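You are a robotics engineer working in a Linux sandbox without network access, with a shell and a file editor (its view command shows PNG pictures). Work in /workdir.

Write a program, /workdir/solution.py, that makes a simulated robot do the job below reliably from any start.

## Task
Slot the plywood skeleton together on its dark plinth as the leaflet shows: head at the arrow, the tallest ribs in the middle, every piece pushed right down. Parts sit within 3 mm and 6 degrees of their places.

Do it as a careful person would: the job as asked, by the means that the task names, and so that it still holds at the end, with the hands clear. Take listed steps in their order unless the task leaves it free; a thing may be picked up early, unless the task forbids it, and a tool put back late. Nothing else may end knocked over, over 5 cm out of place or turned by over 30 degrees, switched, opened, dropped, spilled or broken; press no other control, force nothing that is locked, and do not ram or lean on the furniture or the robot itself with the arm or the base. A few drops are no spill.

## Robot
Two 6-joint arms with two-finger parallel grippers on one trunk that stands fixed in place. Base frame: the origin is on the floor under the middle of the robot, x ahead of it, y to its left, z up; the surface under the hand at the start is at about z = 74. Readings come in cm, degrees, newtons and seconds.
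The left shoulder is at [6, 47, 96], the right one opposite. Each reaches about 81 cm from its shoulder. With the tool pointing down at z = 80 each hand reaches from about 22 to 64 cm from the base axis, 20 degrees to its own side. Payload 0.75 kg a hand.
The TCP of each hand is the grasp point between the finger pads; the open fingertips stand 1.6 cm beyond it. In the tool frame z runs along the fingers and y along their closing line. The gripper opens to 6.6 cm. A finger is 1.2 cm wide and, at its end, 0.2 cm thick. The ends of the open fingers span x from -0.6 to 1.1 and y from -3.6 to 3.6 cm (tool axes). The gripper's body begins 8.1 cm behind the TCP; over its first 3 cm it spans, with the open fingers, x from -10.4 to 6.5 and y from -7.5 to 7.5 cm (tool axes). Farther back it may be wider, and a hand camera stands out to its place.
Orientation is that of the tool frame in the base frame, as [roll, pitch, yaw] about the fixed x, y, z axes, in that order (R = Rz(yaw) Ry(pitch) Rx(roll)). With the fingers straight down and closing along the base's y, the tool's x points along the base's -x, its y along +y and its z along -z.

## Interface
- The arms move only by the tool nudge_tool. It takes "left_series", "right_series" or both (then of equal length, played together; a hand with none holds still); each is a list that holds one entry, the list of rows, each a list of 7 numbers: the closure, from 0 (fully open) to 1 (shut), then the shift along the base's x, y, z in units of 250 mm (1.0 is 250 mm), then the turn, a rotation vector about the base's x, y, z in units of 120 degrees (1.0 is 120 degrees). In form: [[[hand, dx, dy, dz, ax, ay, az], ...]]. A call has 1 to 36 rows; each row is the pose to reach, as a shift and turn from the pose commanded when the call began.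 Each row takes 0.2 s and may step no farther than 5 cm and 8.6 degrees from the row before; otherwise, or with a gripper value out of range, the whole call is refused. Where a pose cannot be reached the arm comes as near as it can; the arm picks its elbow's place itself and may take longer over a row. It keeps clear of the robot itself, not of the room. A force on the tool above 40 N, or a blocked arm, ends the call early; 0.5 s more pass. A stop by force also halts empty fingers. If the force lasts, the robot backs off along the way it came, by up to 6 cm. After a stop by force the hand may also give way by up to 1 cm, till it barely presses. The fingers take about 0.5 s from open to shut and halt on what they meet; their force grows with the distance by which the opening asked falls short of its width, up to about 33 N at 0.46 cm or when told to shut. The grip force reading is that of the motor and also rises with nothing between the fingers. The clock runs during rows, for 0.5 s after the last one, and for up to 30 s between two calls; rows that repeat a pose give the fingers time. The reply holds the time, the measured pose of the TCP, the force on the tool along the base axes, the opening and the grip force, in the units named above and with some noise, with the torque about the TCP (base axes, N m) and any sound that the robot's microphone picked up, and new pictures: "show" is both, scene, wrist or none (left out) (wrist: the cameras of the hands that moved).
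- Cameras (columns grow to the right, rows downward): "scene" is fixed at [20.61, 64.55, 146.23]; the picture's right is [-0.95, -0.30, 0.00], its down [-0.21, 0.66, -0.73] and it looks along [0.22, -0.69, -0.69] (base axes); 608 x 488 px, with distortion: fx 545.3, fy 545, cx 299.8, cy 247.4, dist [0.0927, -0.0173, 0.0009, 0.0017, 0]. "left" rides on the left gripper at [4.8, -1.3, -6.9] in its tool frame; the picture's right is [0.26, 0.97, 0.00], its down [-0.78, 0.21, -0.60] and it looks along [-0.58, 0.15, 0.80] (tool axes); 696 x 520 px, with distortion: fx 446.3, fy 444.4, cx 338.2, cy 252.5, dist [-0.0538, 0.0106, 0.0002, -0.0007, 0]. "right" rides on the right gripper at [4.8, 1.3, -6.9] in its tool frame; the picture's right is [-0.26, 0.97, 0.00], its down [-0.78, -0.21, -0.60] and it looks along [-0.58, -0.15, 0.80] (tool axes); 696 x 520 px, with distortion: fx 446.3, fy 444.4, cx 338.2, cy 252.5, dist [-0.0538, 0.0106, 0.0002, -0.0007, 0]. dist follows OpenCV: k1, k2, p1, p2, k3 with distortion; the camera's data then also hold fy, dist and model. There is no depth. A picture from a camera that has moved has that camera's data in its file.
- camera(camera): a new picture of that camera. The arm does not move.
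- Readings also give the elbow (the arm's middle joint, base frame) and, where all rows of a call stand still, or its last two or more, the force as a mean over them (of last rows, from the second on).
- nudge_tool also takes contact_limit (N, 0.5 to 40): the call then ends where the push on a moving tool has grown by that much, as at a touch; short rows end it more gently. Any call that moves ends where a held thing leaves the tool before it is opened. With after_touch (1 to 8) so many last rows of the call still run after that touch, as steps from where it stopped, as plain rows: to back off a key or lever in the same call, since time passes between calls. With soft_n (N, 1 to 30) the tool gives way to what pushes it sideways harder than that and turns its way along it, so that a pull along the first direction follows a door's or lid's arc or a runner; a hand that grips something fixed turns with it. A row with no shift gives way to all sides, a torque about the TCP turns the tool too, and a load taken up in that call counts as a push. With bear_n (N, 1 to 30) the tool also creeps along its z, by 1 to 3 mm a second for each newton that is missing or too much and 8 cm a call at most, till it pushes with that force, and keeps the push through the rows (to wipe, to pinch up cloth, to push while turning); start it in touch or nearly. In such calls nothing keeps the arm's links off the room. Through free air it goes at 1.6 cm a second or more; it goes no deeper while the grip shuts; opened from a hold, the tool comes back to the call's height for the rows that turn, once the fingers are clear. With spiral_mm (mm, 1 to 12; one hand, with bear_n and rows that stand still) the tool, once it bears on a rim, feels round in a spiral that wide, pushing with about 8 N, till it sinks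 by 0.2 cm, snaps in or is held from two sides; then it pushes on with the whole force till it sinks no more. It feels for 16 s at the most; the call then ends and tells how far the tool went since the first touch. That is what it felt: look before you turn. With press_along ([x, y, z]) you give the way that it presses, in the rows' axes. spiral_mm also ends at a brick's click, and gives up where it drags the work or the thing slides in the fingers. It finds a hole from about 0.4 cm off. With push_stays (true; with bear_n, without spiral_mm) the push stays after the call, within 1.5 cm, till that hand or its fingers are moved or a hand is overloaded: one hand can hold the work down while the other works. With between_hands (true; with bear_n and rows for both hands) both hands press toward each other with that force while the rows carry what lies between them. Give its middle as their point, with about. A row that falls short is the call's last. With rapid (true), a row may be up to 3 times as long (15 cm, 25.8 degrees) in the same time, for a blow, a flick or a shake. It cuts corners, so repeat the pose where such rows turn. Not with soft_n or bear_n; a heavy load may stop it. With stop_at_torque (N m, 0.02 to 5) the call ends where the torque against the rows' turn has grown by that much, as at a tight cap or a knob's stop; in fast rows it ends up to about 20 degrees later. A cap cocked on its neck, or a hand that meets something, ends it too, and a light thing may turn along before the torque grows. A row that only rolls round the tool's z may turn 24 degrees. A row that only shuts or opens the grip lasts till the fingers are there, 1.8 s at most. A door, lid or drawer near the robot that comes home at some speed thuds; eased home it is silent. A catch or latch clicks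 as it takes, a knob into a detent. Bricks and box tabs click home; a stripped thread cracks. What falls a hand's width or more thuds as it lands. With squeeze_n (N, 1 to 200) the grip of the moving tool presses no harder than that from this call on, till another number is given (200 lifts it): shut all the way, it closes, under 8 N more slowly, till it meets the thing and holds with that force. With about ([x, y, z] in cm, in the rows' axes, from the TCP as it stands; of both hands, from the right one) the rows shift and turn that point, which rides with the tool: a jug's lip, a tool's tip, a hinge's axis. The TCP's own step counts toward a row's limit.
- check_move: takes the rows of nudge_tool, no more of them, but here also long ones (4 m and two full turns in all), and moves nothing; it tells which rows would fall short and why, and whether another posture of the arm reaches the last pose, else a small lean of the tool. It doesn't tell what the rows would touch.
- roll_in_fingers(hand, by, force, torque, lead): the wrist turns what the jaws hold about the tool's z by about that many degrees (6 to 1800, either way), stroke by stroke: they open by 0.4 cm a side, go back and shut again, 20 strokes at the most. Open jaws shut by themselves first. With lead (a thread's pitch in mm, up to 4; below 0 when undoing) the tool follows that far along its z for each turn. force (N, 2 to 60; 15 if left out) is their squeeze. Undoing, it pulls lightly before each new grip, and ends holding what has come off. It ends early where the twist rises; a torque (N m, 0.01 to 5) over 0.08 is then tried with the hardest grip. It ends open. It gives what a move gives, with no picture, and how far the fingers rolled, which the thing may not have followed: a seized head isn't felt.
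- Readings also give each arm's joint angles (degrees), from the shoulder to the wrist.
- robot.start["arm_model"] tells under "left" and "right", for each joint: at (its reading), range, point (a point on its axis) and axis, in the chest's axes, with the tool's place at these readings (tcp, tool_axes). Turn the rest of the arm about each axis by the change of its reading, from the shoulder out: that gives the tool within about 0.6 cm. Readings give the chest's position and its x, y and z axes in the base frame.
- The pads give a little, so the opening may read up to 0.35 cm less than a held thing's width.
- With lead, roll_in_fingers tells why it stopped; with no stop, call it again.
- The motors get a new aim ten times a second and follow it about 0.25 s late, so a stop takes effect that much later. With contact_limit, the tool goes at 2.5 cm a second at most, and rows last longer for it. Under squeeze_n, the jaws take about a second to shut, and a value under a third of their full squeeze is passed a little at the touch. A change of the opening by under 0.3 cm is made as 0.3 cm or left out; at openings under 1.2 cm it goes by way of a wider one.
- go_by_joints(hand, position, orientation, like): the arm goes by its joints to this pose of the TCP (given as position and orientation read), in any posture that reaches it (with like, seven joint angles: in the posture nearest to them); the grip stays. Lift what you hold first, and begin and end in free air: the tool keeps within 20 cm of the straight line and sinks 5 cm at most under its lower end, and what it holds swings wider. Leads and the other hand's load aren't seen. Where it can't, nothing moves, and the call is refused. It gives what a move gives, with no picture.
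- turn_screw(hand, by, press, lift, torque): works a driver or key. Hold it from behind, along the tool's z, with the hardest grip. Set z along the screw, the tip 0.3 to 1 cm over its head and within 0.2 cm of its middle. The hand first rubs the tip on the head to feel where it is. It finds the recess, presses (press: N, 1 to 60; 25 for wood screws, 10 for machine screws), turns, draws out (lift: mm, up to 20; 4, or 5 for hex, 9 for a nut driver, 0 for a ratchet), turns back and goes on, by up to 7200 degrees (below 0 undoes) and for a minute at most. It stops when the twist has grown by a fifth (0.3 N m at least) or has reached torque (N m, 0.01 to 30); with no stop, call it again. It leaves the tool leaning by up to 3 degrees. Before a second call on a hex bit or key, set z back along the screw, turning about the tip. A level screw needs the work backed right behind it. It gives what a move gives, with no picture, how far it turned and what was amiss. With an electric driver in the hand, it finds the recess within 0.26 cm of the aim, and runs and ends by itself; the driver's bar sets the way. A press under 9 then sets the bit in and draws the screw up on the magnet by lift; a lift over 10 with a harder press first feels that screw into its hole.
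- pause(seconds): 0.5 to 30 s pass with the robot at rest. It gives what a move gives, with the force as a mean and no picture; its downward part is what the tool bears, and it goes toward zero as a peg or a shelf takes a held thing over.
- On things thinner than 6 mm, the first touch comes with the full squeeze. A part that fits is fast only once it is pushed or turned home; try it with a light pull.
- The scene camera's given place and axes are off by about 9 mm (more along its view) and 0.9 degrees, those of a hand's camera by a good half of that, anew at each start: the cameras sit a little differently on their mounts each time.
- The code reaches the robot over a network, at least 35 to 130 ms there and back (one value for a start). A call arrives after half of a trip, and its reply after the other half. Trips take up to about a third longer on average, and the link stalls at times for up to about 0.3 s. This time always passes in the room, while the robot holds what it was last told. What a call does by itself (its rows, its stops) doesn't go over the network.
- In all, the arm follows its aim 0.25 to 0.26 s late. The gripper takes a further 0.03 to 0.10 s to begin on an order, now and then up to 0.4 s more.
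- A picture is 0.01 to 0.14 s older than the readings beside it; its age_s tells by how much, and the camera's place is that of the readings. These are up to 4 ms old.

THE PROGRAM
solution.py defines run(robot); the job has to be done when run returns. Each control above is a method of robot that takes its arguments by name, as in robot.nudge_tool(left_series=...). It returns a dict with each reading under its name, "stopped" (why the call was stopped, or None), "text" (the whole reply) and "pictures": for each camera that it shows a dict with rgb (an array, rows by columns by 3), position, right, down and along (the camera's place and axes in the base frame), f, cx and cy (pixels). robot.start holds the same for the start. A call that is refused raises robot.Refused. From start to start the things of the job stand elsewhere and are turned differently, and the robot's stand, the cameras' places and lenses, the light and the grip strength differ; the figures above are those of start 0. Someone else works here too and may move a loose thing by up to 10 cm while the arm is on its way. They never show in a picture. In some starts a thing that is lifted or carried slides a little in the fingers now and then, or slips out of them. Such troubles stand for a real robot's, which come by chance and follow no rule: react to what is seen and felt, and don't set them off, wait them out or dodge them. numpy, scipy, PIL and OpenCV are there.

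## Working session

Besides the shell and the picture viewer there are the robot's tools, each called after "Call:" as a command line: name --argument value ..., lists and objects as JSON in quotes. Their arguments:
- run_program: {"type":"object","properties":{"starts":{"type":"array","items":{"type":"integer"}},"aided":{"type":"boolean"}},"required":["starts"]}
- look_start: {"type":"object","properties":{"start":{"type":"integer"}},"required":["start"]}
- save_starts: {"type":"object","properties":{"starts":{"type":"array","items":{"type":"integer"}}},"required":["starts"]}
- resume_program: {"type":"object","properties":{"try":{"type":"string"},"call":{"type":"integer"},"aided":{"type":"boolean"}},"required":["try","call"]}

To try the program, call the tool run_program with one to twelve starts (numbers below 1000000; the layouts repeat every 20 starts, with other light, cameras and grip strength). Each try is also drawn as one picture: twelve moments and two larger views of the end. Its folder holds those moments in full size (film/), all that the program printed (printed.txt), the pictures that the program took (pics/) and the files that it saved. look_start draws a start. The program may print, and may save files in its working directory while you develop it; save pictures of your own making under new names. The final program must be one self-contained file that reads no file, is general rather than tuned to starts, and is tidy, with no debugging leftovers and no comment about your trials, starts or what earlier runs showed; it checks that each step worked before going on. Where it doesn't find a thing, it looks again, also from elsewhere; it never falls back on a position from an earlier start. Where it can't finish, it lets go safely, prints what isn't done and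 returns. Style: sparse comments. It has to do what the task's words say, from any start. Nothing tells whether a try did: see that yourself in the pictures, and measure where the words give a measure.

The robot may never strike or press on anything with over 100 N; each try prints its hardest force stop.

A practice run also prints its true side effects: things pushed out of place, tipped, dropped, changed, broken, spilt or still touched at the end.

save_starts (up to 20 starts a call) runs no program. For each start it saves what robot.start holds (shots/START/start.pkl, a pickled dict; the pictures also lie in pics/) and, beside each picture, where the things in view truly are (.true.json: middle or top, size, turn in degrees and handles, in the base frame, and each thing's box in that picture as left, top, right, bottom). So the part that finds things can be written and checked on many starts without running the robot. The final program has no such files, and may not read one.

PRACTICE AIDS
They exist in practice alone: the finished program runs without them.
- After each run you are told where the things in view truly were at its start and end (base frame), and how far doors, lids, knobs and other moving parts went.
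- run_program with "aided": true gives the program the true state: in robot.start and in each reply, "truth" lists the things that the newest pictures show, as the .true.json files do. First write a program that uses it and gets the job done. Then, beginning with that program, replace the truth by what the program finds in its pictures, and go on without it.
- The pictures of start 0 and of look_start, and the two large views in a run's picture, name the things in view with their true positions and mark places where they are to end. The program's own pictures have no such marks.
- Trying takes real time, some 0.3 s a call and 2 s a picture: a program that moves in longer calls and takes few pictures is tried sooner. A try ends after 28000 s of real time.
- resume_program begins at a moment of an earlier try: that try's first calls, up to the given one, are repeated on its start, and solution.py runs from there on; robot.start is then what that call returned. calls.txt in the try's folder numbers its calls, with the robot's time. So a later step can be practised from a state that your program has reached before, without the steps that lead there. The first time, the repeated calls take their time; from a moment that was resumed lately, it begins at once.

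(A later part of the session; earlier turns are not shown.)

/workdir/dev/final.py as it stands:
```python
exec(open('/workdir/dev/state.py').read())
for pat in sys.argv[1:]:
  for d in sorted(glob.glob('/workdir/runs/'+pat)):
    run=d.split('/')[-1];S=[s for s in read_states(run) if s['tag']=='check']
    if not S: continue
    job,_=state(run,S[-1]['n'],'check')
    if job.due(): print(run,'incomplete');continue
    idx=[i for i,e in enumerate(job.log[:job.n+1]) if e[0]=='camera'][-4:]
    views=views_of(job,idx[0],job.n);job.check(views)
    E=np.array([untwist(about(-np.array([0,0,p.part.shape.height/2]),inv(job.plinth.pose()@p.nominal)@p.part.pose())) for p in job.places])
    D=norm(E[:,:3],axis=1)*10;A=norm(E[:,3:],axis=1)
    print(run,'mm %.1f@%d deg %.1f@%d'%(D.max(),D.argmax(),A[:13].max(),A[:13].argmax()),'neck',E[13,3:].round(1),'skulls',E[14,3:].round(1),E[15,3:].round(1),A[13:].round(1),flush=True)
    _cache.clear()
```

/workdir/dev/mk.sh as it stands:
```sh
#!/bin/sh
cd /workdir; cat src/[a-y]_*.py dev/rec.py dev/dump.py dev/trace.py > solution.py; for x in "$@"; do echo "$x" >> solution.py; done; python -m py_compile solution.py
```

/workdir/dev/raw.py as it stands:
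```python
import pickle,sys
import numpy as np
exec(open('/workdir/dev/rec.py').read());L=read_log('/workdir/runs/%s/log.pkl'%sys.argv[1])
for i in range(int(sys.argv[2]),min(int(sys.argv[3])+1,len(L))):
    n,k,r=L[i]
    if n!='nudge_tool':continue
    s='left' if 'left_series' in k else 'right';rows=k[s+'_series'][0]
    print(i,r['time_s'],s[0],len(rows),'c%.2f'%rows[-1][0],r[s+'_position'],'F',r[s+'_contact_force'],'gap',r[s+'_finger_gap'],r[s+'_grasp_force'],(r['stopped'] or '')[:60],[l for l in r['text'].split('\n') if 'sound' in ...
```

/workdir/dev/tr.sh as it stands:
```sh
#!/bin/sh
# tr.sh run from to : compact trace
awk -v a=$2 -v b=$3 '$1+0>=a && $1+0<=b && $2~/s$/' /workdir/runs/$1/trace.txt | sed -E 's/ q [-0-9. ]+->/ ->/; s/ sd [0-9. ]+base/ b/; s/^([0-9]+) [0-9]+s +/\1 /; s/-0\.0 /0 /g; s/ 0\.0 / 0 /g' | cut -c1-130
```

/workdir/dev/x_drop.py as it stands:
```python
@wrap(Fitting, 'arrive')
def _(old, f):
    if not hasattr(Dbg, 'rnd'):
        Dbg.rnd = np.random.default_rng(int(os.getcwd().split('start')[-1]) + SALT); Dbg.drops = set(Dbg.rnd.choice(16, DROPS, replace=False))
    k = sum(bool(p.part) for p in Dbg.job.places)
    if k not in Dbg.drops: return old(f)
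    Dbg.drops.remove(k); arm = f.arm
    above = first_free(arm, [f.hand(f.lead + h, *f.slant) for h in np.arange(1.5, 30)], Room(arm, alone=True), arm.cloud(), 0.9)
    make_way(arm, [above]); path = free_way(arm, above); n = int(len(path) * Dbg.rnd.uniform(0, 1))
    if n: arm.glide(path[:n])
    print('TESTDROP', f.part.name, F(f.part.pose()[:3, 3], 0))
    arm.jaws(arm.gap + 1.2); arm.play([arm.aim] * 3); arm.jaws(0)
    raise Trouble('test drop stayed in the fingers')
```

Call:
resume_program --try "041_start1" --call 156

```text
start 1: the program ran to its end; ended at 533 s after 102 calls; force stops 0; side effects: none; picture: runs/043_start1/film.png
truly, at the start (base frame, cm): dark plinth middle [42.8, -9.0, 74.7], turned -87.0 degrees; pair of legs middle [27.5, -5.7, 78.0], turned -92.0 degrees; pair of legs middle [28.4, -13.0, 78.0], turned -90.0 degrees; backbone middle [53.8, -4.4, 77.0], turned -95.0 degrees; shortest rib middle [28.0, 12.3, 78.0], turned -92.0 degrees; short rib middle [28.4, -27.4, 78.9], turned -90.0 degrees; tall rib middle [27.7, 1.5, 79.8], turned -92.0 degrees; tallest rib middle [28.2, 19.5, 80.7], turned -92.0 degrees; tallest rib middle [28.4, -20.2, 80.7], turned -90.0 degrees; tall rib middle [28.3, -31.0, 79.8], turned -90.0 degrees; short rib middle [27.8, 5.1, 78.9], turned -92.0 degrees; shortest rib middle [27.6, -2.1, 78.0], turned -92.0 degrees; tail bone middle [28.1, 15.9, 76.5], turned -92.0 degrees; tail bone middle [28.4, -23.8, 76.5], turned -90.0 degrees; neck crosspiece middle [28.4, -16.6, 75.9], turned -90.0 degrees; skull half middle [27.9, 8.7, 76.3], turned -2.0 degrees
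truly, at the end (base frame, cm): dark plinth middle [42.8, -9.0, 74.7], turned -87.0 degrees; pair of legs middle [42.4, 0.0, 78.0], turned -87.0 degrees; pair of legs middle [43.3, -18.0, 78.0], turned -87.0 degrees; backbone middle [42.9, -10.2, 80.8], turned -87.0 degrees; shortest rib middle [28.0, 12.3, 78.0], turned -92.0 degrees; short rib middle [28.4, -27.4, 78.9], turned -90.0 degrees; tall rib middle [27.5, 1.5, 79.8], turned -92.0 degrees; tallest rib middle [42.8, -8.0, 84.2], turned -87.0 degrees; tallest rib middle [42.9, -10.0, 84.2], turned -87.0 degrees; tall rib middle [43.0, -12.0, 83.3], turned -87.0 degrees; short rib middle [27.8, 5.1, 78.9], turned -92.0 degrees; shortest rib middle [27.6, -2.1, 78.0], turned -92.0 degrees; tail bone middle [28.1, 15.9, 76.5], turned -92.0 degrees; tail bone middle [28.4, -23.8, 76.5], turned -90.0 degrees; neck crosspiece middle [28.4, -16.6, 75.9], turned -90.0 degrees; skull half middle [27.9, 8.7, 76.3], turned -2.0 degrees
real 175 cpu 55 A1 B1
```

```bash
cd /workdir; cp -r src tmp/src_043; dev/mk.sh "SALT=200;DROPS=3;TRIES=8" "$(cat dev/x_drop.py)"
```

```text
(no output)
```

Call:
run_program --starts '[0,5,12,15,17,19,23]'

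```text
start 0: the program ran to its end; ended at 1138 s after 455 calls; force stops 0; side effects: dn rib4 on the floor; picture: runs/044_start0/film.png
truly, at the start (base frame, cm): dark plinth middle [47.2, -5.7, 74.7], turned -96.0 degrees; pair of legs middle [32.9, 1.0, 78.0], turned -89.0 degrees; pair of legs middle [33.2, -9.5, 78.0], turned -94.0 degrees; backbone middle [59.1, -8.3, 77.0], turned -88.0 degrees; shortest rib middle [32.4, 19.0, 78.0], turned -89.0 degrees; short rib middle [32.3, -23.9, 78.9], turned -94.0 degrees; tall rib middle [32.7, 8.2, 79.8], turned -89.0 degrees; tallest rib middle [32.3, 26.2, 80.7], turned -89.0 degrees; tallest rib middle [32.7, -16.7, 80.7], turned -94.0 degrees; tall rib middle [32.0, -27.5, 79.8], turned -94.0 degrees; short rib middle [32.6, 11.8, 78.9], turned -89.0 degrees; shortest rib middle [32.8, 4.6, 78.0], turned -89.0 degrees; tail bone middle [32.3, 22.6, 76.5], turned -89.0 degrees; tail bone middle [32.5, -20.3, 76.5], turned -94.0 degrees; neck crosspiece middle [33.0, -13.1, 75.9], turned -94.0 degrees; skull half middle [32.5, 15.4, 76.3], turned 1.0 degrees
truly, at the end (base frame, cm): dark plinth middle [47.2, -5.7, 74.7], turned -96.0 degrees; pair of legs middle [48.1, 3.3, 78.0], turned -96.0 degrees; pair of legs middle [46.3, -14.6, 78.0], turned -96.0 degrees; backbone middle [47.1, -6.9, 80.8], turned -96.0 degrees; shortest rib middle [32.4, 19.0, 78.0], turned -89.0 degrees; short rib middle [32.3, -23.9, 78.9], turned -94.0 degrees; tall rib middle [32.7, 8.2, 79.8], turned -89.0 degrees; tallest rib middle [32.3, 26.2, 80.7], turned -89.0 degrees; tallest rib middle [22.2, -17.9, 1.9], turned -151.0 degrees; tall rib middle [32.0, -27.5, 79.8], turned -94.0 degrees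; short rib middle [32.6, 11.8, 78.9], turned -89.0 degrees; shortest rib middle [32.8, 4.6, 78.0], turned -89.0 degrees; tail bone middle [32.3, 22.6, 76.5], turned -89.0 degrees; tail bone middle [32.5, -20.3, 76.5], turned -94.0 degrees; neck crosspiece middle [32.9, -13.1, 75.9], turned -94.0 degrees; skull half middle [32.5, 15.4, 76.3], turned 1.0 degrees
48 TESTDROP pair of legs 34 -10 78
51 Trouble: test drop stayed in the fingers.
210 TESTDROP tallest rib 41 -11 86
213 Trouble: the tallest rib slipped out of the fingers.
258 Trouble: the tallest rib is not where it was.
298 Trouble: the tallest rib was not found.
337 Trouble: the left arm finds no room there.
374 Trouble: the tallest rib was not found.
414 Trouble: the tallest rib was not found.
454 Trouble: the tallest rib was not found.
455 Not done: still to be fitted: tallest rib, tallest rib, tall rib, tall rib, short rib, short rib, shortest rib, shortest rib, tail bone, tail bone, neck crosspiece, skull half, skull half.
real 1727 cpu 639 p0 p1 p1 p1 b1 A0

start 5: the program ran to its end; ended at 1574 s after 864 calls; force stops 0; side effects: none; picture: runs/044_start5/film.png
truly, at the start (base frame, cm): dark plinth middle [43.5, -4.3, 74.7], turned -87.0 degrees; pair of legs middle [44.1, 11.9, 78.0], turned -70.0 degrees; pair of legs middle [28.4, -6.4, 78.0], turned -95.0 degrees; backbone middle [55.5, -0.1, 77.0], turned -88.0 degrees; shortest rib middle [37.9, 28.8, 78.0], turned -70.0 degrees; short rib middle [27.1, -20.8, 78.9], turned -95.0 degrees; tall rib middle [41.6, 18.7, 79.8], turned -70.0 degrees; tallest rib middle [35.5, 35.6, 80.7], turned -70.0 degrees; tallest rib middle [27.8, -13.6, 80.7], turned -95.0 degrees; tall rib middle [26.8, -24.4, 79.8], turned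 -95.0 degrees; short rib middle [40.4, 22.1, 78.9], turned -70.0 degrees; shortest rib middle [42.8, 15.3, 78.0], turned -70.0 degrees; tail bone middle [36.7, 32.2, 76.5], turned -70.0 degrees; tail bone middle [27.4, -17.2, 76.5], turned -95.0 degrees; neck crosspiece middle [28.1, -10.0, 75.9], turned -95.0 degrees; skull half middle [39.1, 25.4, 76.3], turned 20.0 degrees
truly, at the end (base frame, cm): dark plinth middle [43.5, -4.3, 74.7], turned -87.0 degrees; pair of legs middle [43.2, 4.7, 78.0], turned -87.0 degrees; pair of legs middle [43.9, -13.3, 78.0], turned -88.0 degrees; backbone middle [43.6, -5.5, 80.8], turned -88.0 degrees; shortest rib middle [43.8, -11.3, 81.5], turned -87.0 degrees; short rib middle [43.3, 0.7, 82.4], turned 92.0 degrees; tall rib middle [43.4, -1.3, 83.3], turned -88.0 degrees; tallest rib middle [43.5, -3.3, 84.2], turned -88.0 degrees; tallest rib middle [43.6, -5.3, 84.2], turned -88.0 degrees; tall rib middle [43.7, -7.3, 83.3], turned -88.0 degrees; short rib middle [43.7, -9.3, 82.4], turned 92.0 degrees; shortest rib middle [43.3, 2.7, 81.5], turned -88.0 degrees; tail bone middle [44.0, -15.9, 81.2], turned -87.0 degrees; tail bone middle [44.1, -18.3, 80.2], turned -88.0 degrees; neck crosspiece middle [43.0, 9.0, 82.6], turned -88.0 degrees; skull half middle [41.6, 10.2, 83.3], turned -88.0 degrees
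248 TESTDROP short rib 28 -21 80
251 Trouble: the short rib slipped out of the fingers.
344 TESTDROP short rib 40 12 86
347 Trouble: the short rib slipped out of the fingers.
626 TESTDROP neck crosspiece 28 -10 78
629 Trouble: the neck crosspiece slipped out of the fingers.
864 The skeleton is complete.
real 1755 cpu 375 p1 p1 b1 A1 A1 B1 B1 C0 C1 C0 C1 D1 D1 D1 t1 t1 t1 n0 n1 n'1 s1 s1 s1

start 12: the program ran to its end; ended at 1649 s after 881 calls; force stops 0; side effects: none; picture: runs/044_start12/film.png
truly, at the start (base frame, cm): dark plinth middle [42.1, 0.5, 74.7], turned -83.0 degrees; pair of legs middle [28.2, 0.8, 78.0], turned -91.0 degrees; pair of legs middle [27.1, -8.2, 78.0], turned -89.0 degrees; backbone middle [55.0, 3.6, 77.0], turned -85.0 degrees; shortest rib middle [28.7, 18.8, 78.0], turned -91.0 degrees; short rib middle [27.3, -22.6, 78.9], turned -89.0 degrees; tall rib middle [28.4, 8.0, 79.8], turned -91.0 degrees; tallest rib middle [28.9, 26.0, 80.7], turned -91.0 degrees; tallest rib middle [27.2, -15.4, 80.7], turned -89.0 degrees; tall rib middle [27.3, -26.2, 79.8], turned -89.0 degrees; short rib middle [28.5, 11.6, 78.9], turned -91.0 degrees; shortest rib middle [28.3, 4.4, 78.0], turned -91.0 degrees; tail bone middle [28.8, 22.4, 76.5], turned -91.0 degrees; tail bone middle [27.2, -19.0, 76.5], turned -89.0 degrees; neck crosspiece middle [27.2, -11.8, 75.9], turned -89.0 degrees; skull half middle [28.5, 15.2, 76.3], turned -1.0 degrees
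truly, at the end (base frame, cm): dark plinth middle [42.2, 0.6, 74.7], turned -83.0 degrees; pair of legs middle [43.4, -8.3, 78.0], turned -83.0 degrees; pair of legs middle [41.1, 9.5, 78.0], turned 97.0 degrees; backbone middle [42.4, -0.6, 80.8], turned -83.0 degrees; shortest rib middle [41.3, 7.5, 81.5], turned 97.0 degrees; short rib middle [42.9, -4.4, 82.4], turned 97.0 degrees; tall rib middle [41.8, 3.6, 83.3], turned -83.0 degrees; tallest rib middle [42.1, 1.6, 84.2], turned -83.0 degrees; tallest rib middle [42.4, -0.4, 84.2], turned -83.0 degrees; tall rib middle [42.6, -2.4, 83.3], turned -83.0 degrees; short rib middle [41.6, 5.6, 82.4], turned -83.0 degrees; shortest rib middle [43.1, -6.4, 81.5], turned 97.0 degrees; tail bone middle [43.7, -10.9, 81.2], turned -83.0 degrees; tail bone middle [44.0, -13.3, 80.2], turned -83.0 degrees; neck crosspiece middle [40.5, 13.9, 82.6], turned -83.0 degrees; skull half middle [41.7, 15.3, 83.3], turned -83.0 degrees
47 TESTDROP pair of legs 42 -8 79
50 Trouble: the pair of legs slipped out of the fingers.
327 TESTDROP short rib 27 -22 80
330 Trouble: the short rib slipped out of the fingers.
383 Trouble: the left arm finds no room there.
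621 TESTDROP tail bone 28 23 78
624 Trouble: the tail bone slipped out of the fingers.
881 The skeleton is complete.
real 1788 cpu 381 p0 p1 p1 b1 A1 A1 B1 B1 C1 C0 C1 C1 D1 D1 D1 t1 t0 t1 n1 n1 s1 s1 s1

start 15: the program ran to its end; ended at 1328 s after 750 calls; force stops 0; side effects: none; picture: runs/044_start15/film.png
truly, at the start (base frame, cm): dark plinth middle [47.5, -8.0, 74.7], turned -93.0 degrees; pair of legs middle [34.9, -5.4, 78.0], turned -85.0 degrees; pair of legs middle [33.5, -11.8, 78.0], turned -88.0 degrees; backbone middle [60.0, -10.7, 77.0], turned -96.0 degrees; shortest rib middle [33.3, 12.6, 78.0], turned -85.0 degrees; short rib middle [34.1, -26.2, 78.9], turned -88.0 degrees; tall rib middle [34.2, 1.8, 79.8], turned -85.0 degrees; tallest rib middle [32.7, 19.7, 80.7], turned -85.0 degrees; tallest rib middle [33.8, -19.0, 80.7], turned -88.0 degrees; tall rib middle [34.2, -29.8, 79.8], turned -88.0 degrees; short rib middle [33.9, 5.4, 78.9], turned -85.0 degrees; shortest rib middle [34.5, -1.8, 78.0], turned -85.0 degrees; tail bone middle [33.0, 16.1, 76.5], turned -85.0 degrees; tail bone middle [33.9, -22.6, 76.5], turned -88.0 degrees; neck crosspiece middle [33.7, -15.4, 75.9], turned -88.0 degrees; skull half middle [33.5, 9.0, 76.3], turned 5.0 degrees
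truly, at the end (base frame, cm): dark plinth middle [47.5, -8.0, 74.7], turned -93.0 degrees; pair of legs middle [48.1, 0.9, 78.0], turned -93.0 degrees; pair of legs middle [46.9, -17.0, 78.0], turned -94.0 degrees; backbone middle [47.4, -9.2, 80.8], turned -94.0 degrees; shortest rib middle [48.0, -1.1, 81.5], turned -94.0 degrees; short rib middle [47.2, -13.0, 82.4], turned -94.0 degrees; tall rib middle [47.7, -5.1, 83.3], turned -94.0 degrees; tallest rib middle [47.6, -7.1, 84.2], turned -94.0 degrees; tallest rib middle [47.4, -9.1, 84.2], turned -95.0 degrees; tall rib middle [47.3, -11.0, 83.3], turned -94.0 degrees; short rib middle [47.8, -3.1, 82.4], turned -94.0 degrees; shortest rib middle [47.1, -15.0, 81.5], turned -94.0 degrees; tail bone middle [46.8, -19.6, 81.2], turned -94.0 degrees; tail bone middle [46.6, -22.0, 80.2], turned -94.0 degrees; neck crosspiece middle [48.4, 5.3, 82.6], turned -93.0 degrees; skull half middle [47.0, 6.6, 83.3], turned -93.0 degrees
129 TESTDROP tallest rib 47 -10 84
132 Trouble: the tallest rib slipped out of the fingers.
428 TESTDROP tail bone 35 7 81
431 Trouble: the tail bone slipped out of the fingers.
527 TESTDROP neck crosspiece 34 -16 78
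530 Trouble: the neck crosspiece slipped out of the fingers.
750 The skeleton is complete.
real 1374 cpu 260 p1 p1 b1 A0 A1 B1 B1 C1 C1 D1 D1 t1 t0 t1 n0 n1 n1 s1 s1 s1

start 17: the program ran to its end; ended at 1740 s after 906 calls; force stops 0; side effects: none; picture: runs/044_start17/film.png
truly, at the start (base frame, cm): dark plinth middle [43.9, 1.1, 74.7], turned -94.0 degrees; pair of legs middle [30.7, 7.1, 78.0], turned -84.0 degrees; pair of legs middle [28.1, -0.7, 78.0], turned -92.0 degrees; backbone middle [55.8, 6.8, 77.0], turned -91.0 degrees; shortest rib middle [28.9, 25.0, 78.0], turned -84.0 degrees; short rib middle [27.5, -15.1, 78.9], turned -92.0 degrees; tall rib middle [30.0, 14.3, 79.8], turned -84.0 degrees; tallest rib middle [28.1, 32.2, 80.7], turned -84.0 degrees; tallest rib middle [27.8, -7.9, 80.7], turned -92.0 degrees; tall rib middle [27.4, -18.7, 79.8], turned -92.0 degrees; short rib middle [29.6, 17.9, 78.9], turned -84.0 degrees; shortest rib middle [30.3, 10.7, 78.0], turned -84.0 degrees; tail bone middle [28.5, 28.6, 76.5], turned -84.0 degrees; tail bone middle [27.7, -11.5, 76.5], turned -92.0 degrees; neck crosspiece middle [27.9, -4.3, 75.9], turned -92.0 degrees; skull half middle [29.2, 21.5, 76.3], turned 6.0 degrees
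truly, at the end (base frame, cm): dark plinth middle [43.9, 1.1, 74.7], turned -94.0 degrees; pair of legs middle [43.2, -7.9, 78.0], turned -94.0 degrees; pair of legs middle [44.6, 10.1, 78.0], turned -94.0 degrees; backbone middle [43.8, -0.1, 80.8], turned -94.0 degrees; shortest rib middle [43.3, -5.9, 81.5], turned 86.0 degrees; short rib middle [43.5, -3.9, 82.4], turned -94.0 degrees; tall rib middle [44.1, 4.1, 83.3], turned -95.0 degrees; tallest rib middle [43.8, 0.1, 84.2], turned -94.0 degrees; tallest rib middle [44.0, 2.1, 84.2], turned -94.0 degrees; tall rib middle [43.7, -1.9, 83.3], turned -95.0 degrees; short rib middle [44.3, 6.1, 82.4], turned -94.0 degrees; shortest rib middle [44.4, 8.1, 81.5], turned -94.0 degrees; tail bone middle [43.0, -10.5, 81.2], turned -94.0 degrees; tail bone middle [42.8, -12.8, 80.2], turned -92.0 degrees; neck crosspiece middle [44.9, 14.4, 82.6], turned -95.0 degrees; skull half middle [46.4, 15.5, 83.3], turned -95.0 degrees
331 TESTDROP shortest rib 40 8 93
334 Trouble: the shortest rib slipped out of the fingers.
472 TESTDROP tail bone 30 24 81
475 Trouble: the tail bone slipped out of the fingers.
570 Trouble: the tail bone does not sit in its place.
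796 TESTDROP skull half 29 -4 77
799 Trouble: the skull half slipped out of the fingers.
906 The skeleton is complete.
real 1788 cpu 411 p1 p1 b1 A1 A1 B1 B1 C1 C1 D1 D0 D1 t1 t0 t1 t1 t1 t1 n1 s1 s0 s1

start 19: the program ran to its end; ended at 1754 s after 859 calls; force stops 0; side effects: dn skull1 is still touched; picture: runs/044_start19/film.png
truly, at the start (base frame, cm): dark plinth middle [42.2, -6.1, 74.7], turned -82.0 degrees; pair of legs middle [28.8, -5.3, 78.0], turned -86.0 degrees; pair of legs middle [27.0, -19.9, 78.0], turned -87.0 degrees; backbone middle [56.1, -8.4, 77.0], turned -102.0 degrees; shortest rib middle [27.5, 12.6, 78.0], turned -86.0 degrees; short rib middle [27.9, -34.3, 78.9], turned -87.0 degrees; tall rib middle [28.3, 1.9, 79.8], turned -86.0 degrees; tallest rib middle [27.0, 19.8, 80.7], turned -86.0 degrees; tallest rib middle [27.4, -27.1, 80.7], turned -87.0 degrees; tall rib middle [28.1, -37.9, 79.8], turned -87.0 degrees; short rib middle [28.0, 5.5, 78.9], turned -86.0 degrees; shortest rib middle [28.5, -1.7, 78.0], turned -86.0 degrees; tail bone middle [27.2, 16.2, 76.5], turned -86.0 degrees; tail bone middle [27.6, -30.7, 76.5], turned -87.0 degrees; neck crosspiece middle [27.2, -23.5, 75.9], turned -87.0 degrees; skull half middle [27.7, 9.1, 76.3], turned 4.0 degrees
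truly, at the end (base frame, cm): dark plinth middle [42.2, -6.1, 74.7], turned -82.0 degrees; pair of legs middle [43.4, -15.0, 78.0], turned -82.0 degrees; pair of legs middle [41.0, 2.8, 78.0], turned -82.0 degrees; backbone middle [42.3, -7.3, 80.8], turned -82.0 degrees; shortest rib middle [41.2, 0.9, 81.5], turned 97.0 degrees; short rib middle [42.8, -11.0, 82.4], turned -82.0 degrees; tall rib middle [42.6, -9.0, 83.3], turned -82.0 degrees; tallest rib middle [42.0, -5.1, 84.2], turned -82.0 degrees; tallest rib middle [42.3, -7.1, 84.2], turned -82.0 degrees; tall rib middle [41.7, -3.1, 83.3], turned -82.0 degrees; short rib middle [41.5, -1.1, 82.4], turned -82.0 degrees; shortest rib middle [43.1, -13.0, 81.5], turned -82.0 degrees; tail bone middle [43.7, -17.6, 81.2], turned -82.0 degrees; tail bone middle [44.0, -19.9, 80.2], turned -82.0 degrees; neck crosspiece middle [40.4, 7.2, 82.6], turned -82.0 degrees; skull half middle [41.6, 8.6, 83.3], turned -82.0 degrees
104 TESTDROP backbone 41 -6 83
107 Trouble: the backbone slipped out of the fingers.
360 TESTDROP shortest rib 28 -1 77
363 Trouble: the shortest rib slipped out of the fingers.
660 TESTDROP skull half 32 -6 82
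663 Trouble: the skull half slipped out of the fingers.
704 Trouble: the skull half was not found.
743 Trouble: the skull half was not found.
781 Trouble: the skull half was not found.
820 Trouble: the skull half was not found.
858 Trouble: the skull half was not found.
859 Not done: still to be fitted: skull half.
real 2092 cpu 643 p1 p1 b0 A1 A1 B1 B1 C1 C1 D1 D0 D1 t1 t1 t1 n1 n1 s1 s0

start 23: the program ran to its end; ended at 1488 s after 815 calls; force stops 0; side effects: none; picture: runs/044_start23/film.png
truly, at the start (base frame, cm): dark plinth middle [41.6, 5.8, 74.7], turned -86.0 degrees; pair of legs middle [28.4, 14.2, 78.0], turned -88.0 degrees; pair of legs middle [26.5, -3.1, 78.0], turned -90.0 degrees; backbone middle [58.0, 7.8, 77.0], turned -99.0 degrees; shortest rib middle [27.7, 32.2, 78.0], turned -88.0 degrees; short rib middle [26.4, -17.5, 78.9], turned -90.0 degrees; tall rib middle [28.1, 21.4, 79.8], turned -88.0 degrees; tallest rib middle [27.4, 39.4, 80.7], turned -88.0 degrees; tallest rib middle [26.4, -10.3, 80.7], turned -90.0 degrees; tall rib middle [26.4, -21.1, 79.8], turned -90.0 degrees; short rib middle [28.0, 25.0, 78.9], turned -88.0 degrees; shortest rib middle [28.2, 17.8, 78.0], turned -88.0 degrees; tail bone middle [27.6, 35.8, 76.5], turned -88.0 degrees; tail bone middle [26.4, -13.9, 76.5], turned -90.0 degrees; neck crosspiece middle [26.5, -6.7, 75.9], turned -90.0 degrees; skull half middle [27.8, 28.6, 76.3], turned 2.0 degrees
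truly, at the end (base frame, cm): dark plinth middle [41.6, 5.8, 74.7], turned -86.0 degrees; pair of legs middle [41.1, 14.8, 78.0], turned -86.0 degrees; pair of legs middle [42.2, -3.2, 78.0], turned -86.0 degrees; backbone middle [41.7, 4.6, 80.8], turned -86.0 degrees; shortest rib middle [42.1, -1.2, 81.5], turned 94.0 degrees; short rib middle [42.0, 0.8, 82.4], turned 94.0 degrees; tall rib middle [41.5, 8.8, 83.3], turned -86.0 degrees; tallest rib middle [41.6, 6.8, 84.2], turned -86.0 degrees; tallest rib middle [41.7, 4.8, 84.2], turned 94.0 degrees; tall rib middle [41.8, 2.8, 83.3], turned -86.0 degrees; short rib middle [41.3, 10.8, 82.4], turned -87.0 degrees; shortest rib middle [41.2, 12.8, 81.5], turned 94.0 degrees; tail bone middle [42.3, -5.8, 81.2], turned -86.0 degrees; tail bone middle [42.5, -8.2, 80.2], turned -86.0 degrees; neck crosspiece middle [40.8, 19.2, 82.6], turned 94.0 degrees; skull half middle [39.3, 20.3, 83.3], turned -86.0 degrees
164 TESTDROP tallest rib 26 -11 85
167 Trouble: the tallest rib slipped out of the fingers.
336 TESTDROP short rib 37 -5 87
339 Trouble: the short rib slipped out of the fingers.
605 TESTDROP neck crosspiece 26 -7 82
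608 Trouble: the neck crosspiece slipped out of the fingers.
815 The skeleton is complete.
real 1730 cpu 383 p1 p1 b1 A1 A0 A1 B1 B1 C1 C0 C1 D1 D1 t1 t1 t1 n0 n1 s1 s1 s1
```

```bash
cd /workdir; dev/tr.sh 044_start0 205 340 | cut -c1-170 | head -40; python dev/raw.py 044_start0 252 260 | cut -c1-200; echo; dev/tr.sh 044_start19 652 705 | cut -c1-170 | head -30;  python dev/raw.py 044_start19 658 672 | cut -c1-200; echo; dev/tr.sh 044_start12 325 430 | cut -c1-170 | head -30
```

```text
209 gap 1.28 -0.5 0 -0.4 |0.0 -0.1 -0.0
209 PUT plinth 1.0 0.0
210 mv8 lag -1.5 0.3 -0.3 -> -55.2 -42.1 79.9 |-0.2 -0.3 1.3
210 PRINT TESTDROP tallest rib 41 -11 86
213 PRINT Trouble: the tallest rib slipped out of the fingers.
213 STOW
214 STOCK
237 CHECK faults [] worst 0.4 0.5 0.3 |0.2 0.1 0.1 at [0 2 1 2 2 0]
255 names views 18 unnamed ['tallest rib']
255 find_at tallest rib True
255 find_stray tallest rib True 55.01 53.51 74.48 n 0.68 -0.01 0.73 up 0.17 -0.97 -0.17
255 racks ['ntCBs+', 'DBCs+DtA'] [np.float64(0.9849624060150376), np.float64(0.9852941176470589)]
255 STOW
255 PICK tallest rib L w0.6(-1.5,3.6)t-75 c2.1
258 see l X
258 PRINT Trouble: the tallest rib is not where it was.
258 STOW
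258 STOCK
280 CHECK faults [] worst 0.4 0.7 0.2 |0.2 0.1 0.1 at [0 2 0 2 2 0]
298 names views 18 unnamed ['tallest rib']
298 find_stray tallest rib False 
298 STOW
298 PRINT Trouble: the tallest rib was not found.
298 STOCK
320 CHECK faults [] worst 0.4 0.6 0.2 |0.3 0.1 0.1 at [0 2 2 2 2 1]
336 names views 17 unnamed ['tallest rib']
336 find_at tallest rib True
336 find_stray tallest rib True 53.36 47.39 75.61 n 0.68 -0.01 0.74 up -0.03 -1.00 0.02
336 racks ['ntCBs+', 'DBCs+DtA'] [np.float64(0.9849624060150376), np.float64(0.9852941176470589)]
336 STOW
336 PICK tallest rib L w0.6(-1.5,3.6)t55 c2.9
337 PRINT Trouble: the left arm finds no room there.
337 STOW
337 STOCK
252 514.1 r 25 c0.00 [26.72, -17.34, 94.61] F [-5.8, -7.7, -1.8] gap 6.61 0.0  []
254 516.8 r 10 c0.00 [29.32, -5.35, 95.06] F [-9.0, -16.2, -4.8] gap 6.61 0.1  []
256 551.2 r 19 c0.00 [29.58, -32.93, 104.89] F [9.9, 6.1, 4.3] gap 6.61 0.1  []
257 558.6 l 34 c0.00 [49.67, 55.8, 80.11] F [-4.6, -1.6, 6.0] gap 6.55 0.0  []
259 563.6 l 19 c0.00 [52.89, 43.48, 96.56] F [-11.9, -1.6, -1.0] gap 6.55 0.0  []
260 568.0 l 19 c0.00 [35.14, 9.07, 102.84] F [-12.3, 16.1, -7.0] gap 6.55 0.2  []

653 see r 76
659 gap 0.49 0 0 -0.4 |0.0 0 0.0
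659 PUT rack 1.2 -9.0
660 mv13 lag 1.9 1.2 -1.3 -> 22.5 -47.5 74.4 |8.3 -0.9 -0.3
660 PRINT TESTDROP skull half 32 -6 82
663 PRINT Trouble: the skull half slipped out of the fingers.
663 STOW
664 STOCK
688 CHECK faults [] worst 0.8 0.7 0.4 |2.9 3.9 0.7 at [14 11 14 14 14  4]
704 names views 17 unnamed ['skull half']
704 find_stray skull half False 
704 STOW
704 PRINT Trouble: the skull half was not found.
704 STOCK
658 1146.5 r 2 c1.00 [28.45, -41.22, 78.1] F [0.5, 3.0, 6.1] gap 0.49 26.9  []
659 1148.7 r 8 c1.00 [28.51, -41.33, 81.19] F [-2.5, 1.3, -10.8] gap 0.49 26.9  []
660 1152.4 r 15 c1.00 [31.05, -6.23, 85.42] F [-8.5, -13.4, 0.4] gap 0.49 26.9  []
661 1153.3 r 2 c0.74 [31.04, -6.22, 85.44] F [-4.8, -5.3, -1.2] gap 1.69 0.0  []
662 1154.5 r 3 c0.74 [31.11, -6.25, 85.46] F [-5.8, -8.0, -1.5] gap 1.69 0.1  []
663 1155.7 r 2 c1.00 [31.17, -6.24, 85.48] F [-0.5, -1.9, -1.0] gap 0.0 21.1  []
664 1156.6 r 2 c0.85 [31.18, -6.22, 85.5] F [-4.6, -6.7, -2.0] gap 0.99 0.1  []
665 1160.7 r 17 c0.85 [31.03, -34.01, 104.87] F [10.4, 7.8, 4.0] gap 0.99 0.2  []
666 1164.1 l 14 c0.81 [38.34, 9.24, 102.06] F [-14.4, 17.3, -8.5] gap 1.27 0.1  []
667 1165.4 l 2 c0.00 [38.33, 9.23, 102.09] F [-10.6, 12.8, -4.3] gap 6.55 0.1  []
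669 1168.5 l 12 c0.00 [22.5, 8.05, 103.56] F [6.6, -16.5, 4.9] gap 6.55 0.0  []
671 1171.9 l 13 c0.00 [21.3, 31.9, 103.07] F [6.7, -8.7, 4.9] gap 6.55 0.1  []

325 gap 1.29 -0.5 0 -0.2 |0.0 0 -0.0
325 PUT plinth 5.0 0.0
327 mv2 lag -0.1 -0.4 -0.4 -> -178.0 -161.4 20.3 |0.3 0.1 -6.9
327 PRINT TESTDROP short rib 27 -22 80
330 PRINT Trouble: the short rib slipped out of the fingers.
330 STOW
331 STOCK
355 CHECK faults [] worst 0.4 0.2 0.1 |0.2 0.1 0.7 at [6 1 2 2 0 3]
372 names views 18 unnamed ['short rib']
372 find_at short rib True
372 find_stray short rib True 19.09 -25.21 75.42 n -0.10 0.99 -0.02 up -0.66 -0.08 -0.75
372 racks ['Ds+Dt', 'nts+'] [np.float64(1.0), np.float64(1.0)]
372 STOW
372 PICK short rib R w0.6(-1.5,3.6)t30 c1.5
376 see r 8
381 gap 0.51 0.6 0 -0.2 |0.0 -0.1 0.0
381 HANDOVER
382 see r 7
383 PRINT Trouble: the left arm finds no room there.
383 STOW
384 HANDOVER
385 see r 5
388 see l 9
394 took short rib L w1.4(0.0,6.4)t0 c0.3 gap 1.29 -0.2 0 0.4 |0.0 0.1 0.0
394 PUT rack 0 -1.8
395 mv34 lag -0.6 -0.7 0.3 -> -0.5 -3.3 24.6 |-9.9 -0.1 -0.0
397 vantage yaw 69 dip 42 dist 34 of 15
398 see l 79--98 err -1.6 -1.8 22.8 |-9.8 -0.1 -0.2 b 28.27 13.67 -0.8
399 see r 998--8 err -1.8 -2.0 22.4 |-9.8 -0.3 -0.1 b 28.26 13.67 -0.8
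400 mv1 lag 0 0.4 -0.1 -> 0.1 -2.2 13.4 |-9.9 0 -0.3
```

View /workdir/runs/044_start19/film.png

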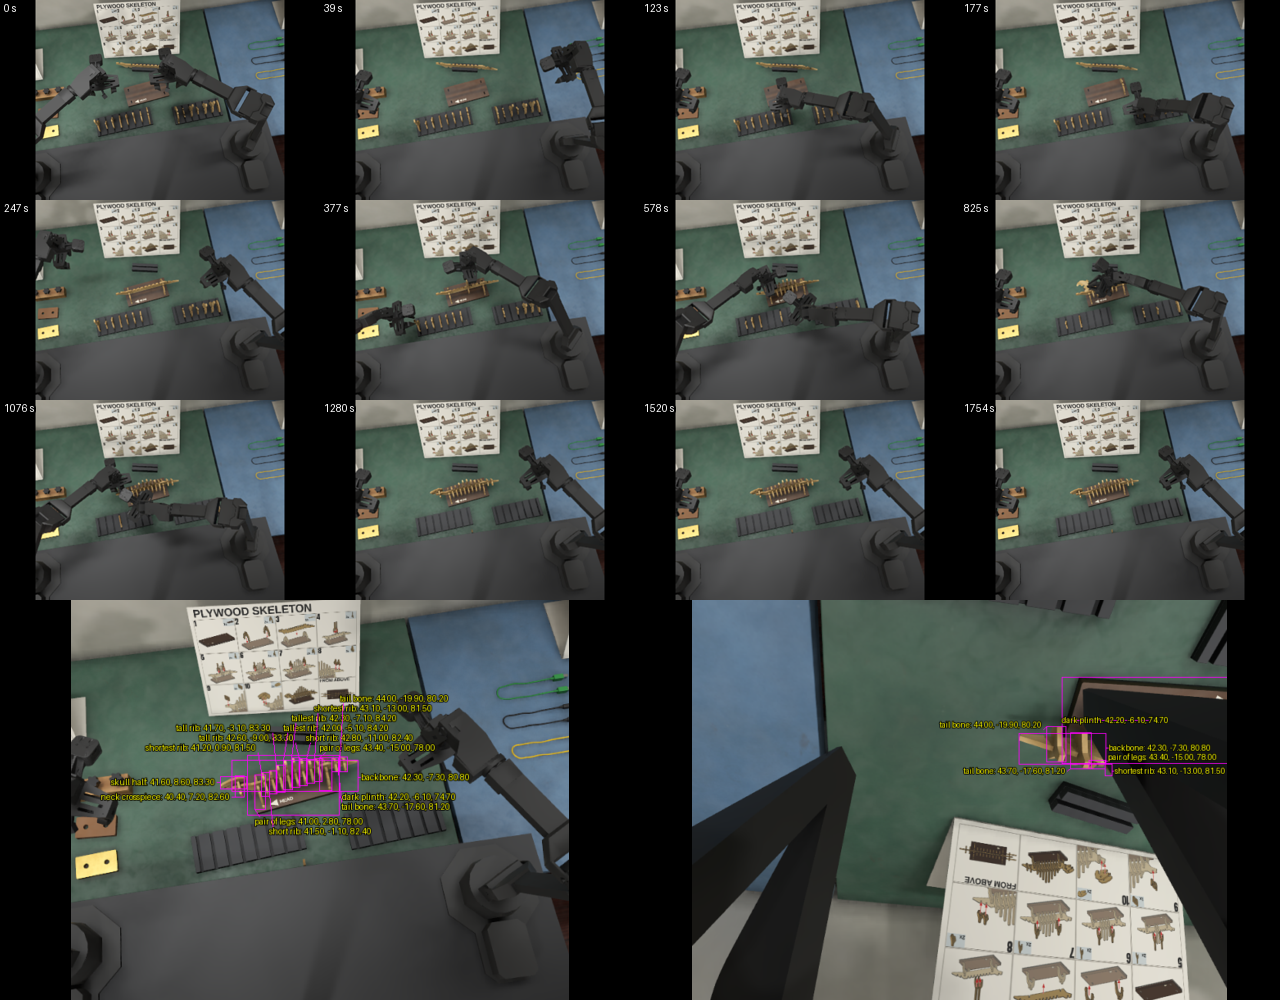

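```bash
cd /workdir; dev/tr.sh 044_start17 512 640 | cut -c1-150 | head -90; python dev/final.py '044*' 2>&1 | tail -12
```

```text
517 names views 18 unnamed ['tail bone']
517 find_at tail bone True
517 find_stray tail bone True 29.61 22.58 77.27 n 0.08 -0.82 -0.57 up 0.06 -0.57 0.82
517 racks ['ns+', 's+'] [np.float64(0.9926470588235294), np.float64(0.9774436090225563)]
517 STOW
517 PICK tail bone L w4.2(0.0,1.3)t-75 c1.2
519 see l 9
525 gap 4.08 0.6 0 0.4 |0 0.1 -0.0
525 HANDOVER
526 see l 9
530 see r 7
536 took tail bone R w0.6(0.0,3.1)t0 c1.4 gap 0.52 -1.1 0 -0.4 |0.0 -0.2 0.0
536 PUT plinth 11.6 0.0
537 mv12 lag 0 -0.6 -0.7 -> 0 -0.8 42.3 |-0.2 0.1 0.0
539 vantage yaw -37 dip 28 dist 28 of 10
540 see r 97-9----9--99X err -0.5 -2.8 39.0 |-0.4 0.2 -0.1 sunk 0.2 b 43.40 1.26 -93.8
541 see l -7-9988789-98X err -0.5 -2.8 38.9 |-0.5 0.2 -0.1 sunk 0.1 b 43.40 1.25 -93.7
542 vantage yaw -97 dip 42 dist 35 of 10
543 see r 96-9----9--99X err -0.7 -3.2 37.4 |-0.6 0.3 -0.1 sunk 0.1 b 43.40 1.22 -93.7
544 see l 9--988999--897 err -0.3 -4.8 6.7 |-3.8 0.7 -5.9 sunk 0 b 43.40 1.23 -93.7
545 mv6 lag -0.9 -0.5 -0.6 -> -1.1 -0.6 39.4 |0.0 0.3 -0.3
546 mv1 lag -0.7 -0.1 -0.4 -> -0.7 0 32.1 |0.2 0.1 0.2
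547 see r 96-9--9-9--99X err -0.5 0.1 31.9 |0.2 0 0.2 sunk -0.1 b 43.40 1.22 -93.7
548 see l 9--998888--8-X err -0.6 0.1 31.9 |0.2 0 0.2 sunk -0.2 b 43.40 1.22 -93.7
549 mv5 lag 0.4 0.9 -1.4 -> 0.3 1.0 16.1 |0.2 0 0.1
550 see r 97-9--9-9--99X err 0 0.7 16.5 |0.2 0.1 0.1 sunk 0.2 b 43.43 1.24 -93.8
551 see l 9--988988--8-X err 0 0.7 16.4 |0.1 0.1 0.1 sunk -0.1 b 43.41 1.21 -93.7
553 vantage yaw -17 dip 28 dist 23 of 10
554 see l 97-899888--98X err -0.5 -0.6 13.7 |-0.2 0.3 0.1 sunk 0.3 b 43.37 1.25 -93.8
555 vantage yaw -57 dip 28 dist 28 of 10
556 see l -7-9988989-987 err -6.8 -13.5 -2.3 |-3.8 -2.9 0.5 sunk 0.2 b 43.42 1.27 -93.9
557 mv8 lag 2.0 1.9 1.9 -> 2.2 2.1 18.4 |0.2 -3.6 0.4
558 mv2 lag 0.8 0.6 0 -> 0.5 0 15.5 |0.1 -3.1 0.1
560 mv3 lag -0.5 0.8 -0.6 -> -0.7 -0.4 7.0 |-0.4 -3.1 0.3
561 see r 97-8--9-9--99X err -0.8 0.1 7.0 |-0.4 -3.2 0.2 sunk 0.1 b 43.41 1.23 -93.8
562 see l -7-9988989-898 err -4.0 -17.0 -5.8 |-3.5 -2.5 0.8 sunk 0.3 b 43.40 1.23 -93.8
565 see l -7-9988989-999 err -5.2 -15.3 -3.8 |-4.1 -2.9 2.2 sunk 0.4 b 43.41 1.25 -93.7
567 vantage yaw -17 dip 28 dist 19 of 10
568 see l 98-8688-9--899 err -0.6 -23.6 -9.4 |-0.5 -1.1 2.1 sunk 0.2 b 43.34 1.23 -93.8
569 vantage yaw -97 dip 42 dist 29 of 10
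570 see l 98-989999--7-9 err -0.2 -23.6 -10.3 |-0.4 -1.0 2.2 sunk -0.3 b 43.41 1.23 -93.8
570 PRINT Trouble: the tail bone does not sit in its place.
570 STOW
570 STOCK
592 CHECK faults [] worst 0.2 0.5 0.6 |0.8 0.6 3.3 at [11 11 11 11 11 11]
610 names views 18 unnamed ['tail bone']
610 find_at tail bone True
610 find_stray tail bone True 36.56 -14.86 74.36 n 0.00 -0.01 -1.00 up -0.87 -0.49 0.00
610 racks ['ns+', 's+'] [np.float64(0.9926470588235294), np.float64(0.9774436090225563)]
610 STOW
610 PICK tail bone R w4.2(0.0,1.3)t-90 c0.0
612 see r 9
617 gap 4.08 -0.3 0 2.5 |0 -0.1 0.0
617 HANDOVER
618 see r 9
621 see l 8
627 took tail bone L w0.6(0.0,3.1)t15 c2.9 gap 0.47 0 0.0 0.6 |0.0 0.2 0.0
627 PUT rack 0 -9.0
629 mv10 lag -1.5 0.6 -0.4 -> -1.6 -2.0 23.9 |-10.2 0.3 0.1
631 vantage yaw 88 dip 28 dist 27 of 13
632 see l 889 err -0.9 -1.2 17.3 |-9.7 -0.4 0.3 b 28.81 19.62 6.3
633 see r 999 err -0.8 -1.3 16.7 |-9.7 0.2 0.3 b 28.84 19.63 6.3
634 mv1 lag -0.6 1.0 -0.9 -> -0.5 -1.6 12.6 |-9.8 0 0.2
635 see l 889 err -0.3 -1.7 12.5 |-9.9 0 0.2 b 28.83 19.63 6.3
636 see r 989 err -0.4 -1.7 12.2 |-9.9 0 0.2 b 28.83 19.63 6.3
637 mv1 lag -0.8 1.0 -1.3 -> -0.7 -1.7 11.7 |-10.0 0 0.1
638 mv1 lag -0.6 0.7 -1.0 -> -0.5 -2.0 12.0 |-10.0 0 0.0
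639 mv1 lag -0.5 0.5 -0.8 -> -0.5 -2.3 12.2 |-10.1 0 0.0
640 mv5 lag 0.7 -4.2 3.0 -> 0.3 -0.7 7.7 |-10.8 -0.2 -0.0
044_start0 incomplete
044_start12 mm 1.0@14 deg 1.1@12 neck [-3.1 -0.7  0.1] skulls [ 1.1 -5.4  0.2] [ 0.2 -6.2 -0.3] [3.2 5.5 6.2]
044_start15 mm 1.3@11 deg 2.1@4 neck [-2.7  0.   0.3] skulls [ 0.1 -5.1  0.3] [-0.1 -6.1 -1.1] [2.7 5.1 6.2]
044_start17 mm 0.8@12 deg 1.9@11 neck [-2.2 -1.2 -1.1] skulls [ 1.2 -4.4  0.3] [ 0.8 -5.  -1.3] [2.7 4.5 5.3]
044_start19 incomplete
044_start23 mm 0.6@15 deg 0.4@10 neck [-2.7 -0.2  0.8] skulls [-1.  -5.   0.3] [ 0.5 -5.   0.3] [2.8 5.1 5. ]
044_start5 mm 1.0@14 deg 1.1@3 neck [-2.9  0.1 -0.1] skulls [-0.7 -5.4 -0.3] [-0.6 -5.4 -0.3] [2.9 5.4 5.4]
```

```bash
cd /workdir; cat dev/final.py; python dev/final.py '041*' 2>&1 | tail; python dev/final.py '037*' 2>&1 | tail; python dev/final.py '03[026]*' 2>&1 | tail -22; ls runs | grep -E '^0(38|39|40)'; cat runs/040_*/printed.txt | cut -c1-600 | head -20
```

```text
exec(open('/workdir/dev/state.py').read())
for pat in sys.argv[1:]:
  for d in sorted(glob.glob('/workdir/runs/'+pat)):
    run=d.split('/')[-1];S=[s for s in read_states(run) if s['tag']=='check']
    if not S: continue
    job,_=state(run,S[-1]['n'],'check')
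    if job.due(): print(run,'incomplete');continue
    idx=[i for i,e in enumerate(job.log[:job.n+1]) if e[0]=='camera'][-4:]
    views=views_of(job,idx[0],job.n);job.check(views)
    E=np.array([untwist(about(-np.array([0,0,p.part.shape.height/2]),inv(job.plinth.pose()@p.nominal)@p.part.pose())) for p in job.places])
    D=norm(E[:,:3],axis=1)*10;A=norm(E[:,3:],axis=1)
    print(run,'mm %.1f@%d deg %.1f@%d'%(D.max(),D.argmax(),A[:13].max(),A[:13].argmax()),'neck',E[13,3:].round(1),'skulls',E[14,3:].round(1),E[15,3:].round(1),A[13:].round(1),flush=True)
    _cache.clear()
041_start1 incomplete
041_start13 mm 1.0@12 deg 0.4@12 neck [-2.7  1.1 -0.3] skulls [-0.8 -5.3 -0.2] [-3.9 -5.4 -0.4] [2.9 5.4 6.7]
041_start16 incomplete
041_start18 mm 1.0@13 deg 0.8@7 neck [-2.7 -0.   0.3] skulls [-0.1 -5.4  0.5] [ 0.  -5.6 -0.5] [2.7 5.5 5.6]
041_start2 mm 1.6@14 deg 1.3@7 neck [-0.4 -0.1  3.5] skulls [ 0.1 -3.1  3.2] [-0.7 -2.7 -0.7] [3.5 4.5 2.9]
041_start6 mm 1.0@15 deg 1.0@1 neck [-3.  -0.3  0.3] skulls [-0.1 -5.4  0.2] [-0.3 -5.4  0.6] [3.1 5.4 5.4]
041_start8 mm 1.4@14 deg 1.2@7 neck [-0.6 -0.1 -2.5] skulls [ 0.1 -1.9 -0.1] [-0.1 -3.3 -2.5] [2.6 1.9 4.1]
037_start120 mm 1.5@15 deg 0.7@4 neck [-2.  -0.1  2.2] skulls [ 0.4 -4.3  2.1] [ 0.2 -3.6 -0.6] [3.  4.8 3.7]
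037_start121 mm 0.9@15 deg 0.5@6 neck [-1.4 -0.1  2.6] skulls [ 0.  -3.7  2.5] [ 2.3 -2.3  0.7] [2.9 4.5 3.3]
037_start122 mm 1.0@11 deg 1.3@11 neck [-3.  -0.1 -0.3] skulls [ 0.1 -5.3 -0.3] [ 0.6 -6.1 -0.8] [3.1 5.3 6.2]
037_start123 mm 0.6@7 deg 0.9@8 neck [-2.  -0.2 -1. ] skulls [-0.  -4.7 -0.7] [ 0.6 -4.5 -0.9] [2.3 4.7 4.7]
037_start124 mm 0.8@15 deg 1.5@8 neck [-2.6 -0.3  0.3] skulls [ 0.  -5.3  0.3] [ 0.2 -5.4  0.2] [2.6 5.3 5.4]
037_start125 mm 0.9@12 deg 0.7@12 neck [-3.2 -0.2 -0.4] skulls [ 0.  -5.5 -0.3] [ 0.5 -5.5 -0.2] [3.3 5.5 5.5]
037_start131 mm 1.0@12 deg 0.5@11 neck [-2.7 -0.7  0. ] skulls [ 1.2 -5.3  0. ] [ 1.5 -5.4  0.1] [2.8 5.5 5.6]
030_start69 mm 0.9@15 deg 1.2@12 neck [-2.1 -1.   1.4] skulls [ 1.2 -4.5  1.4] [ 2.2 -4.8  1.4] [2.7 4.9 5.5]
030_start70 incomplete
030_start71 incomplete
030_start72 mm 1.3@15 deg 2.6@10 neck [-3.1 -0.8  0.5] skulls [ 1.  -5.3  0.7] [ 1.4 -5.6 -0. ] [3.3 5.4 5.8]
030_start73 mm 0.8@14 deg 0.7@12 neck [-1.3 -0.2 -2.1] skulls [-0.7 -3.  -0.6] [ 0.2 -3.9 -2.1] [2.5 3.1 4.4]
030_start74 mm 0.9@11 deg 0.5@11 neck [-2.9  0.1  0.4] skulls [-0.  -5.4  0.2] [ 0.2 -5.6  0. ] [3.  5.4 5.6]
030_start75 mm 1.1@14 deg 1.2@11 neck [-2.8  1.2 -0.4] skulls [-1.4 -5.2 -0.5] [-1.1 -5.6 -0.2] [3.1 5.4 5.7]
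032_start110 mm 1.4@15 deg 0.7@11 neck [-1.4  0.2  2.5] skulls [-0.5 -4.   2.3] [-2.2 -3.9 -1.4] [2.8 4.7 4.7]
032_start82 mm 1.0@14 deg 1.1@12 neck [-0.5  0.   3.5] skulls [ 0.1 -2.8  3.4] [-0.3 -1.8 -0. ] [3.5 4.5 1.8]
032_start83 incomplete
032_start84 mm 1.3@15 deg 1.8@10 neck [-1.5  0.5  2.1] skulls [-0.7 -4.2  2.1] [-0.6 -3.6  0.5] [2.6 4.7 3.7]
032_start85 mm 0.9@15 deg 0.9@5 neck [-3.1 -0.5  0.5] skulls [ 0.1 -5.4  0.3] [ 0.5 -5.5  0.4] [3.2 5.5 5.6]
032_start97 mm 1.5@15 deg 1.7@5 neck [-2.3 -0.2 -1.4] skulls [-0.  -4.9 -0.7] [-1.7 -5.6 -1. ] [2.7 5.  5.9]
032_start99 mm 0.7@11 deg 1.0@12 neck [-2.9 -0.5  0. ] skulls [ 0.6 -5.4  0.1] [ 0.8 -5.9  0.2] [3.  5.4 5.9]
036_start10 mm 1.0@14 deg 1.9@9 neck [-2.9  0.6 -0.1] skulls [-1.4 -5.4 -0.2] [-2.1 -6.  -0.4] [3.  5.6 6.3]
036_start11 incomplete
036_start13 mm 1.7@9 deg 4.6@9 neck [-0.3 -0.1  3.6] skulls [ 0.1 -2.9  3.6] [ 0.3 -1.5  1. ] [3.6 4.6 1.8]
036_start14 incomplete
036_start20 mm 1.3@15 deg 0.6@4 neck [-2.8 -0.3  0.7] skulls [ 0.5 -5.3  0.6] [ 0.6 -5.5 -0.5] [2.9 5.3 5.6]
036_start25 mm 0.9@14 deg 0.6@11 neck [-2.1 -0.8 -1.2] skulls [ 0.6 -3.7  0.5] [ 2.3 -4.5 -0.8] [2.5 3.8 5.1]
036_start9 mm 1.1@14 deg 1.3@12 neck [-2.8  1.3 -0.2] skulls [-1.6 -5.4 -0.1] [-2.1 -5.9 -0.5] [3.1 5.6 6.3]
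038_start122
039_start122
040_start122
16 [([50.3, 10.4, 83.3], -89.0, 5, [81.2, 85.4])]
16 [([50.3, 10.4, 83.3], -89.0, 5, [81.2, 85.4])]
16 [([50.3, 10.4, 83.3], -89.0, 5, [81.2, 85.4]), ([53.1, 10.5, 83.3], -89.0, 5, [81.2, 85.4])]
16 [([50.3, 10.4, 83.3], -89.0, 5, [81.2, 85.4]), ([53.1, 10.5, 83.3], -89.0, 5, [81.2, 85.4])]
16 [([50.3, 10.4, 83.3], -89.0, 5, [81.2, 85.4]), ([53.1, 10.5, 83.3], -89.0, 5, [81.2, 85.4])]
16 [([50.3, 10.4, 83.3], -89.0, 5, [81.2, 85.4]), ([53.1, 10.5, 83.3], -89.0, 5, [81.2, 85.4])]
```

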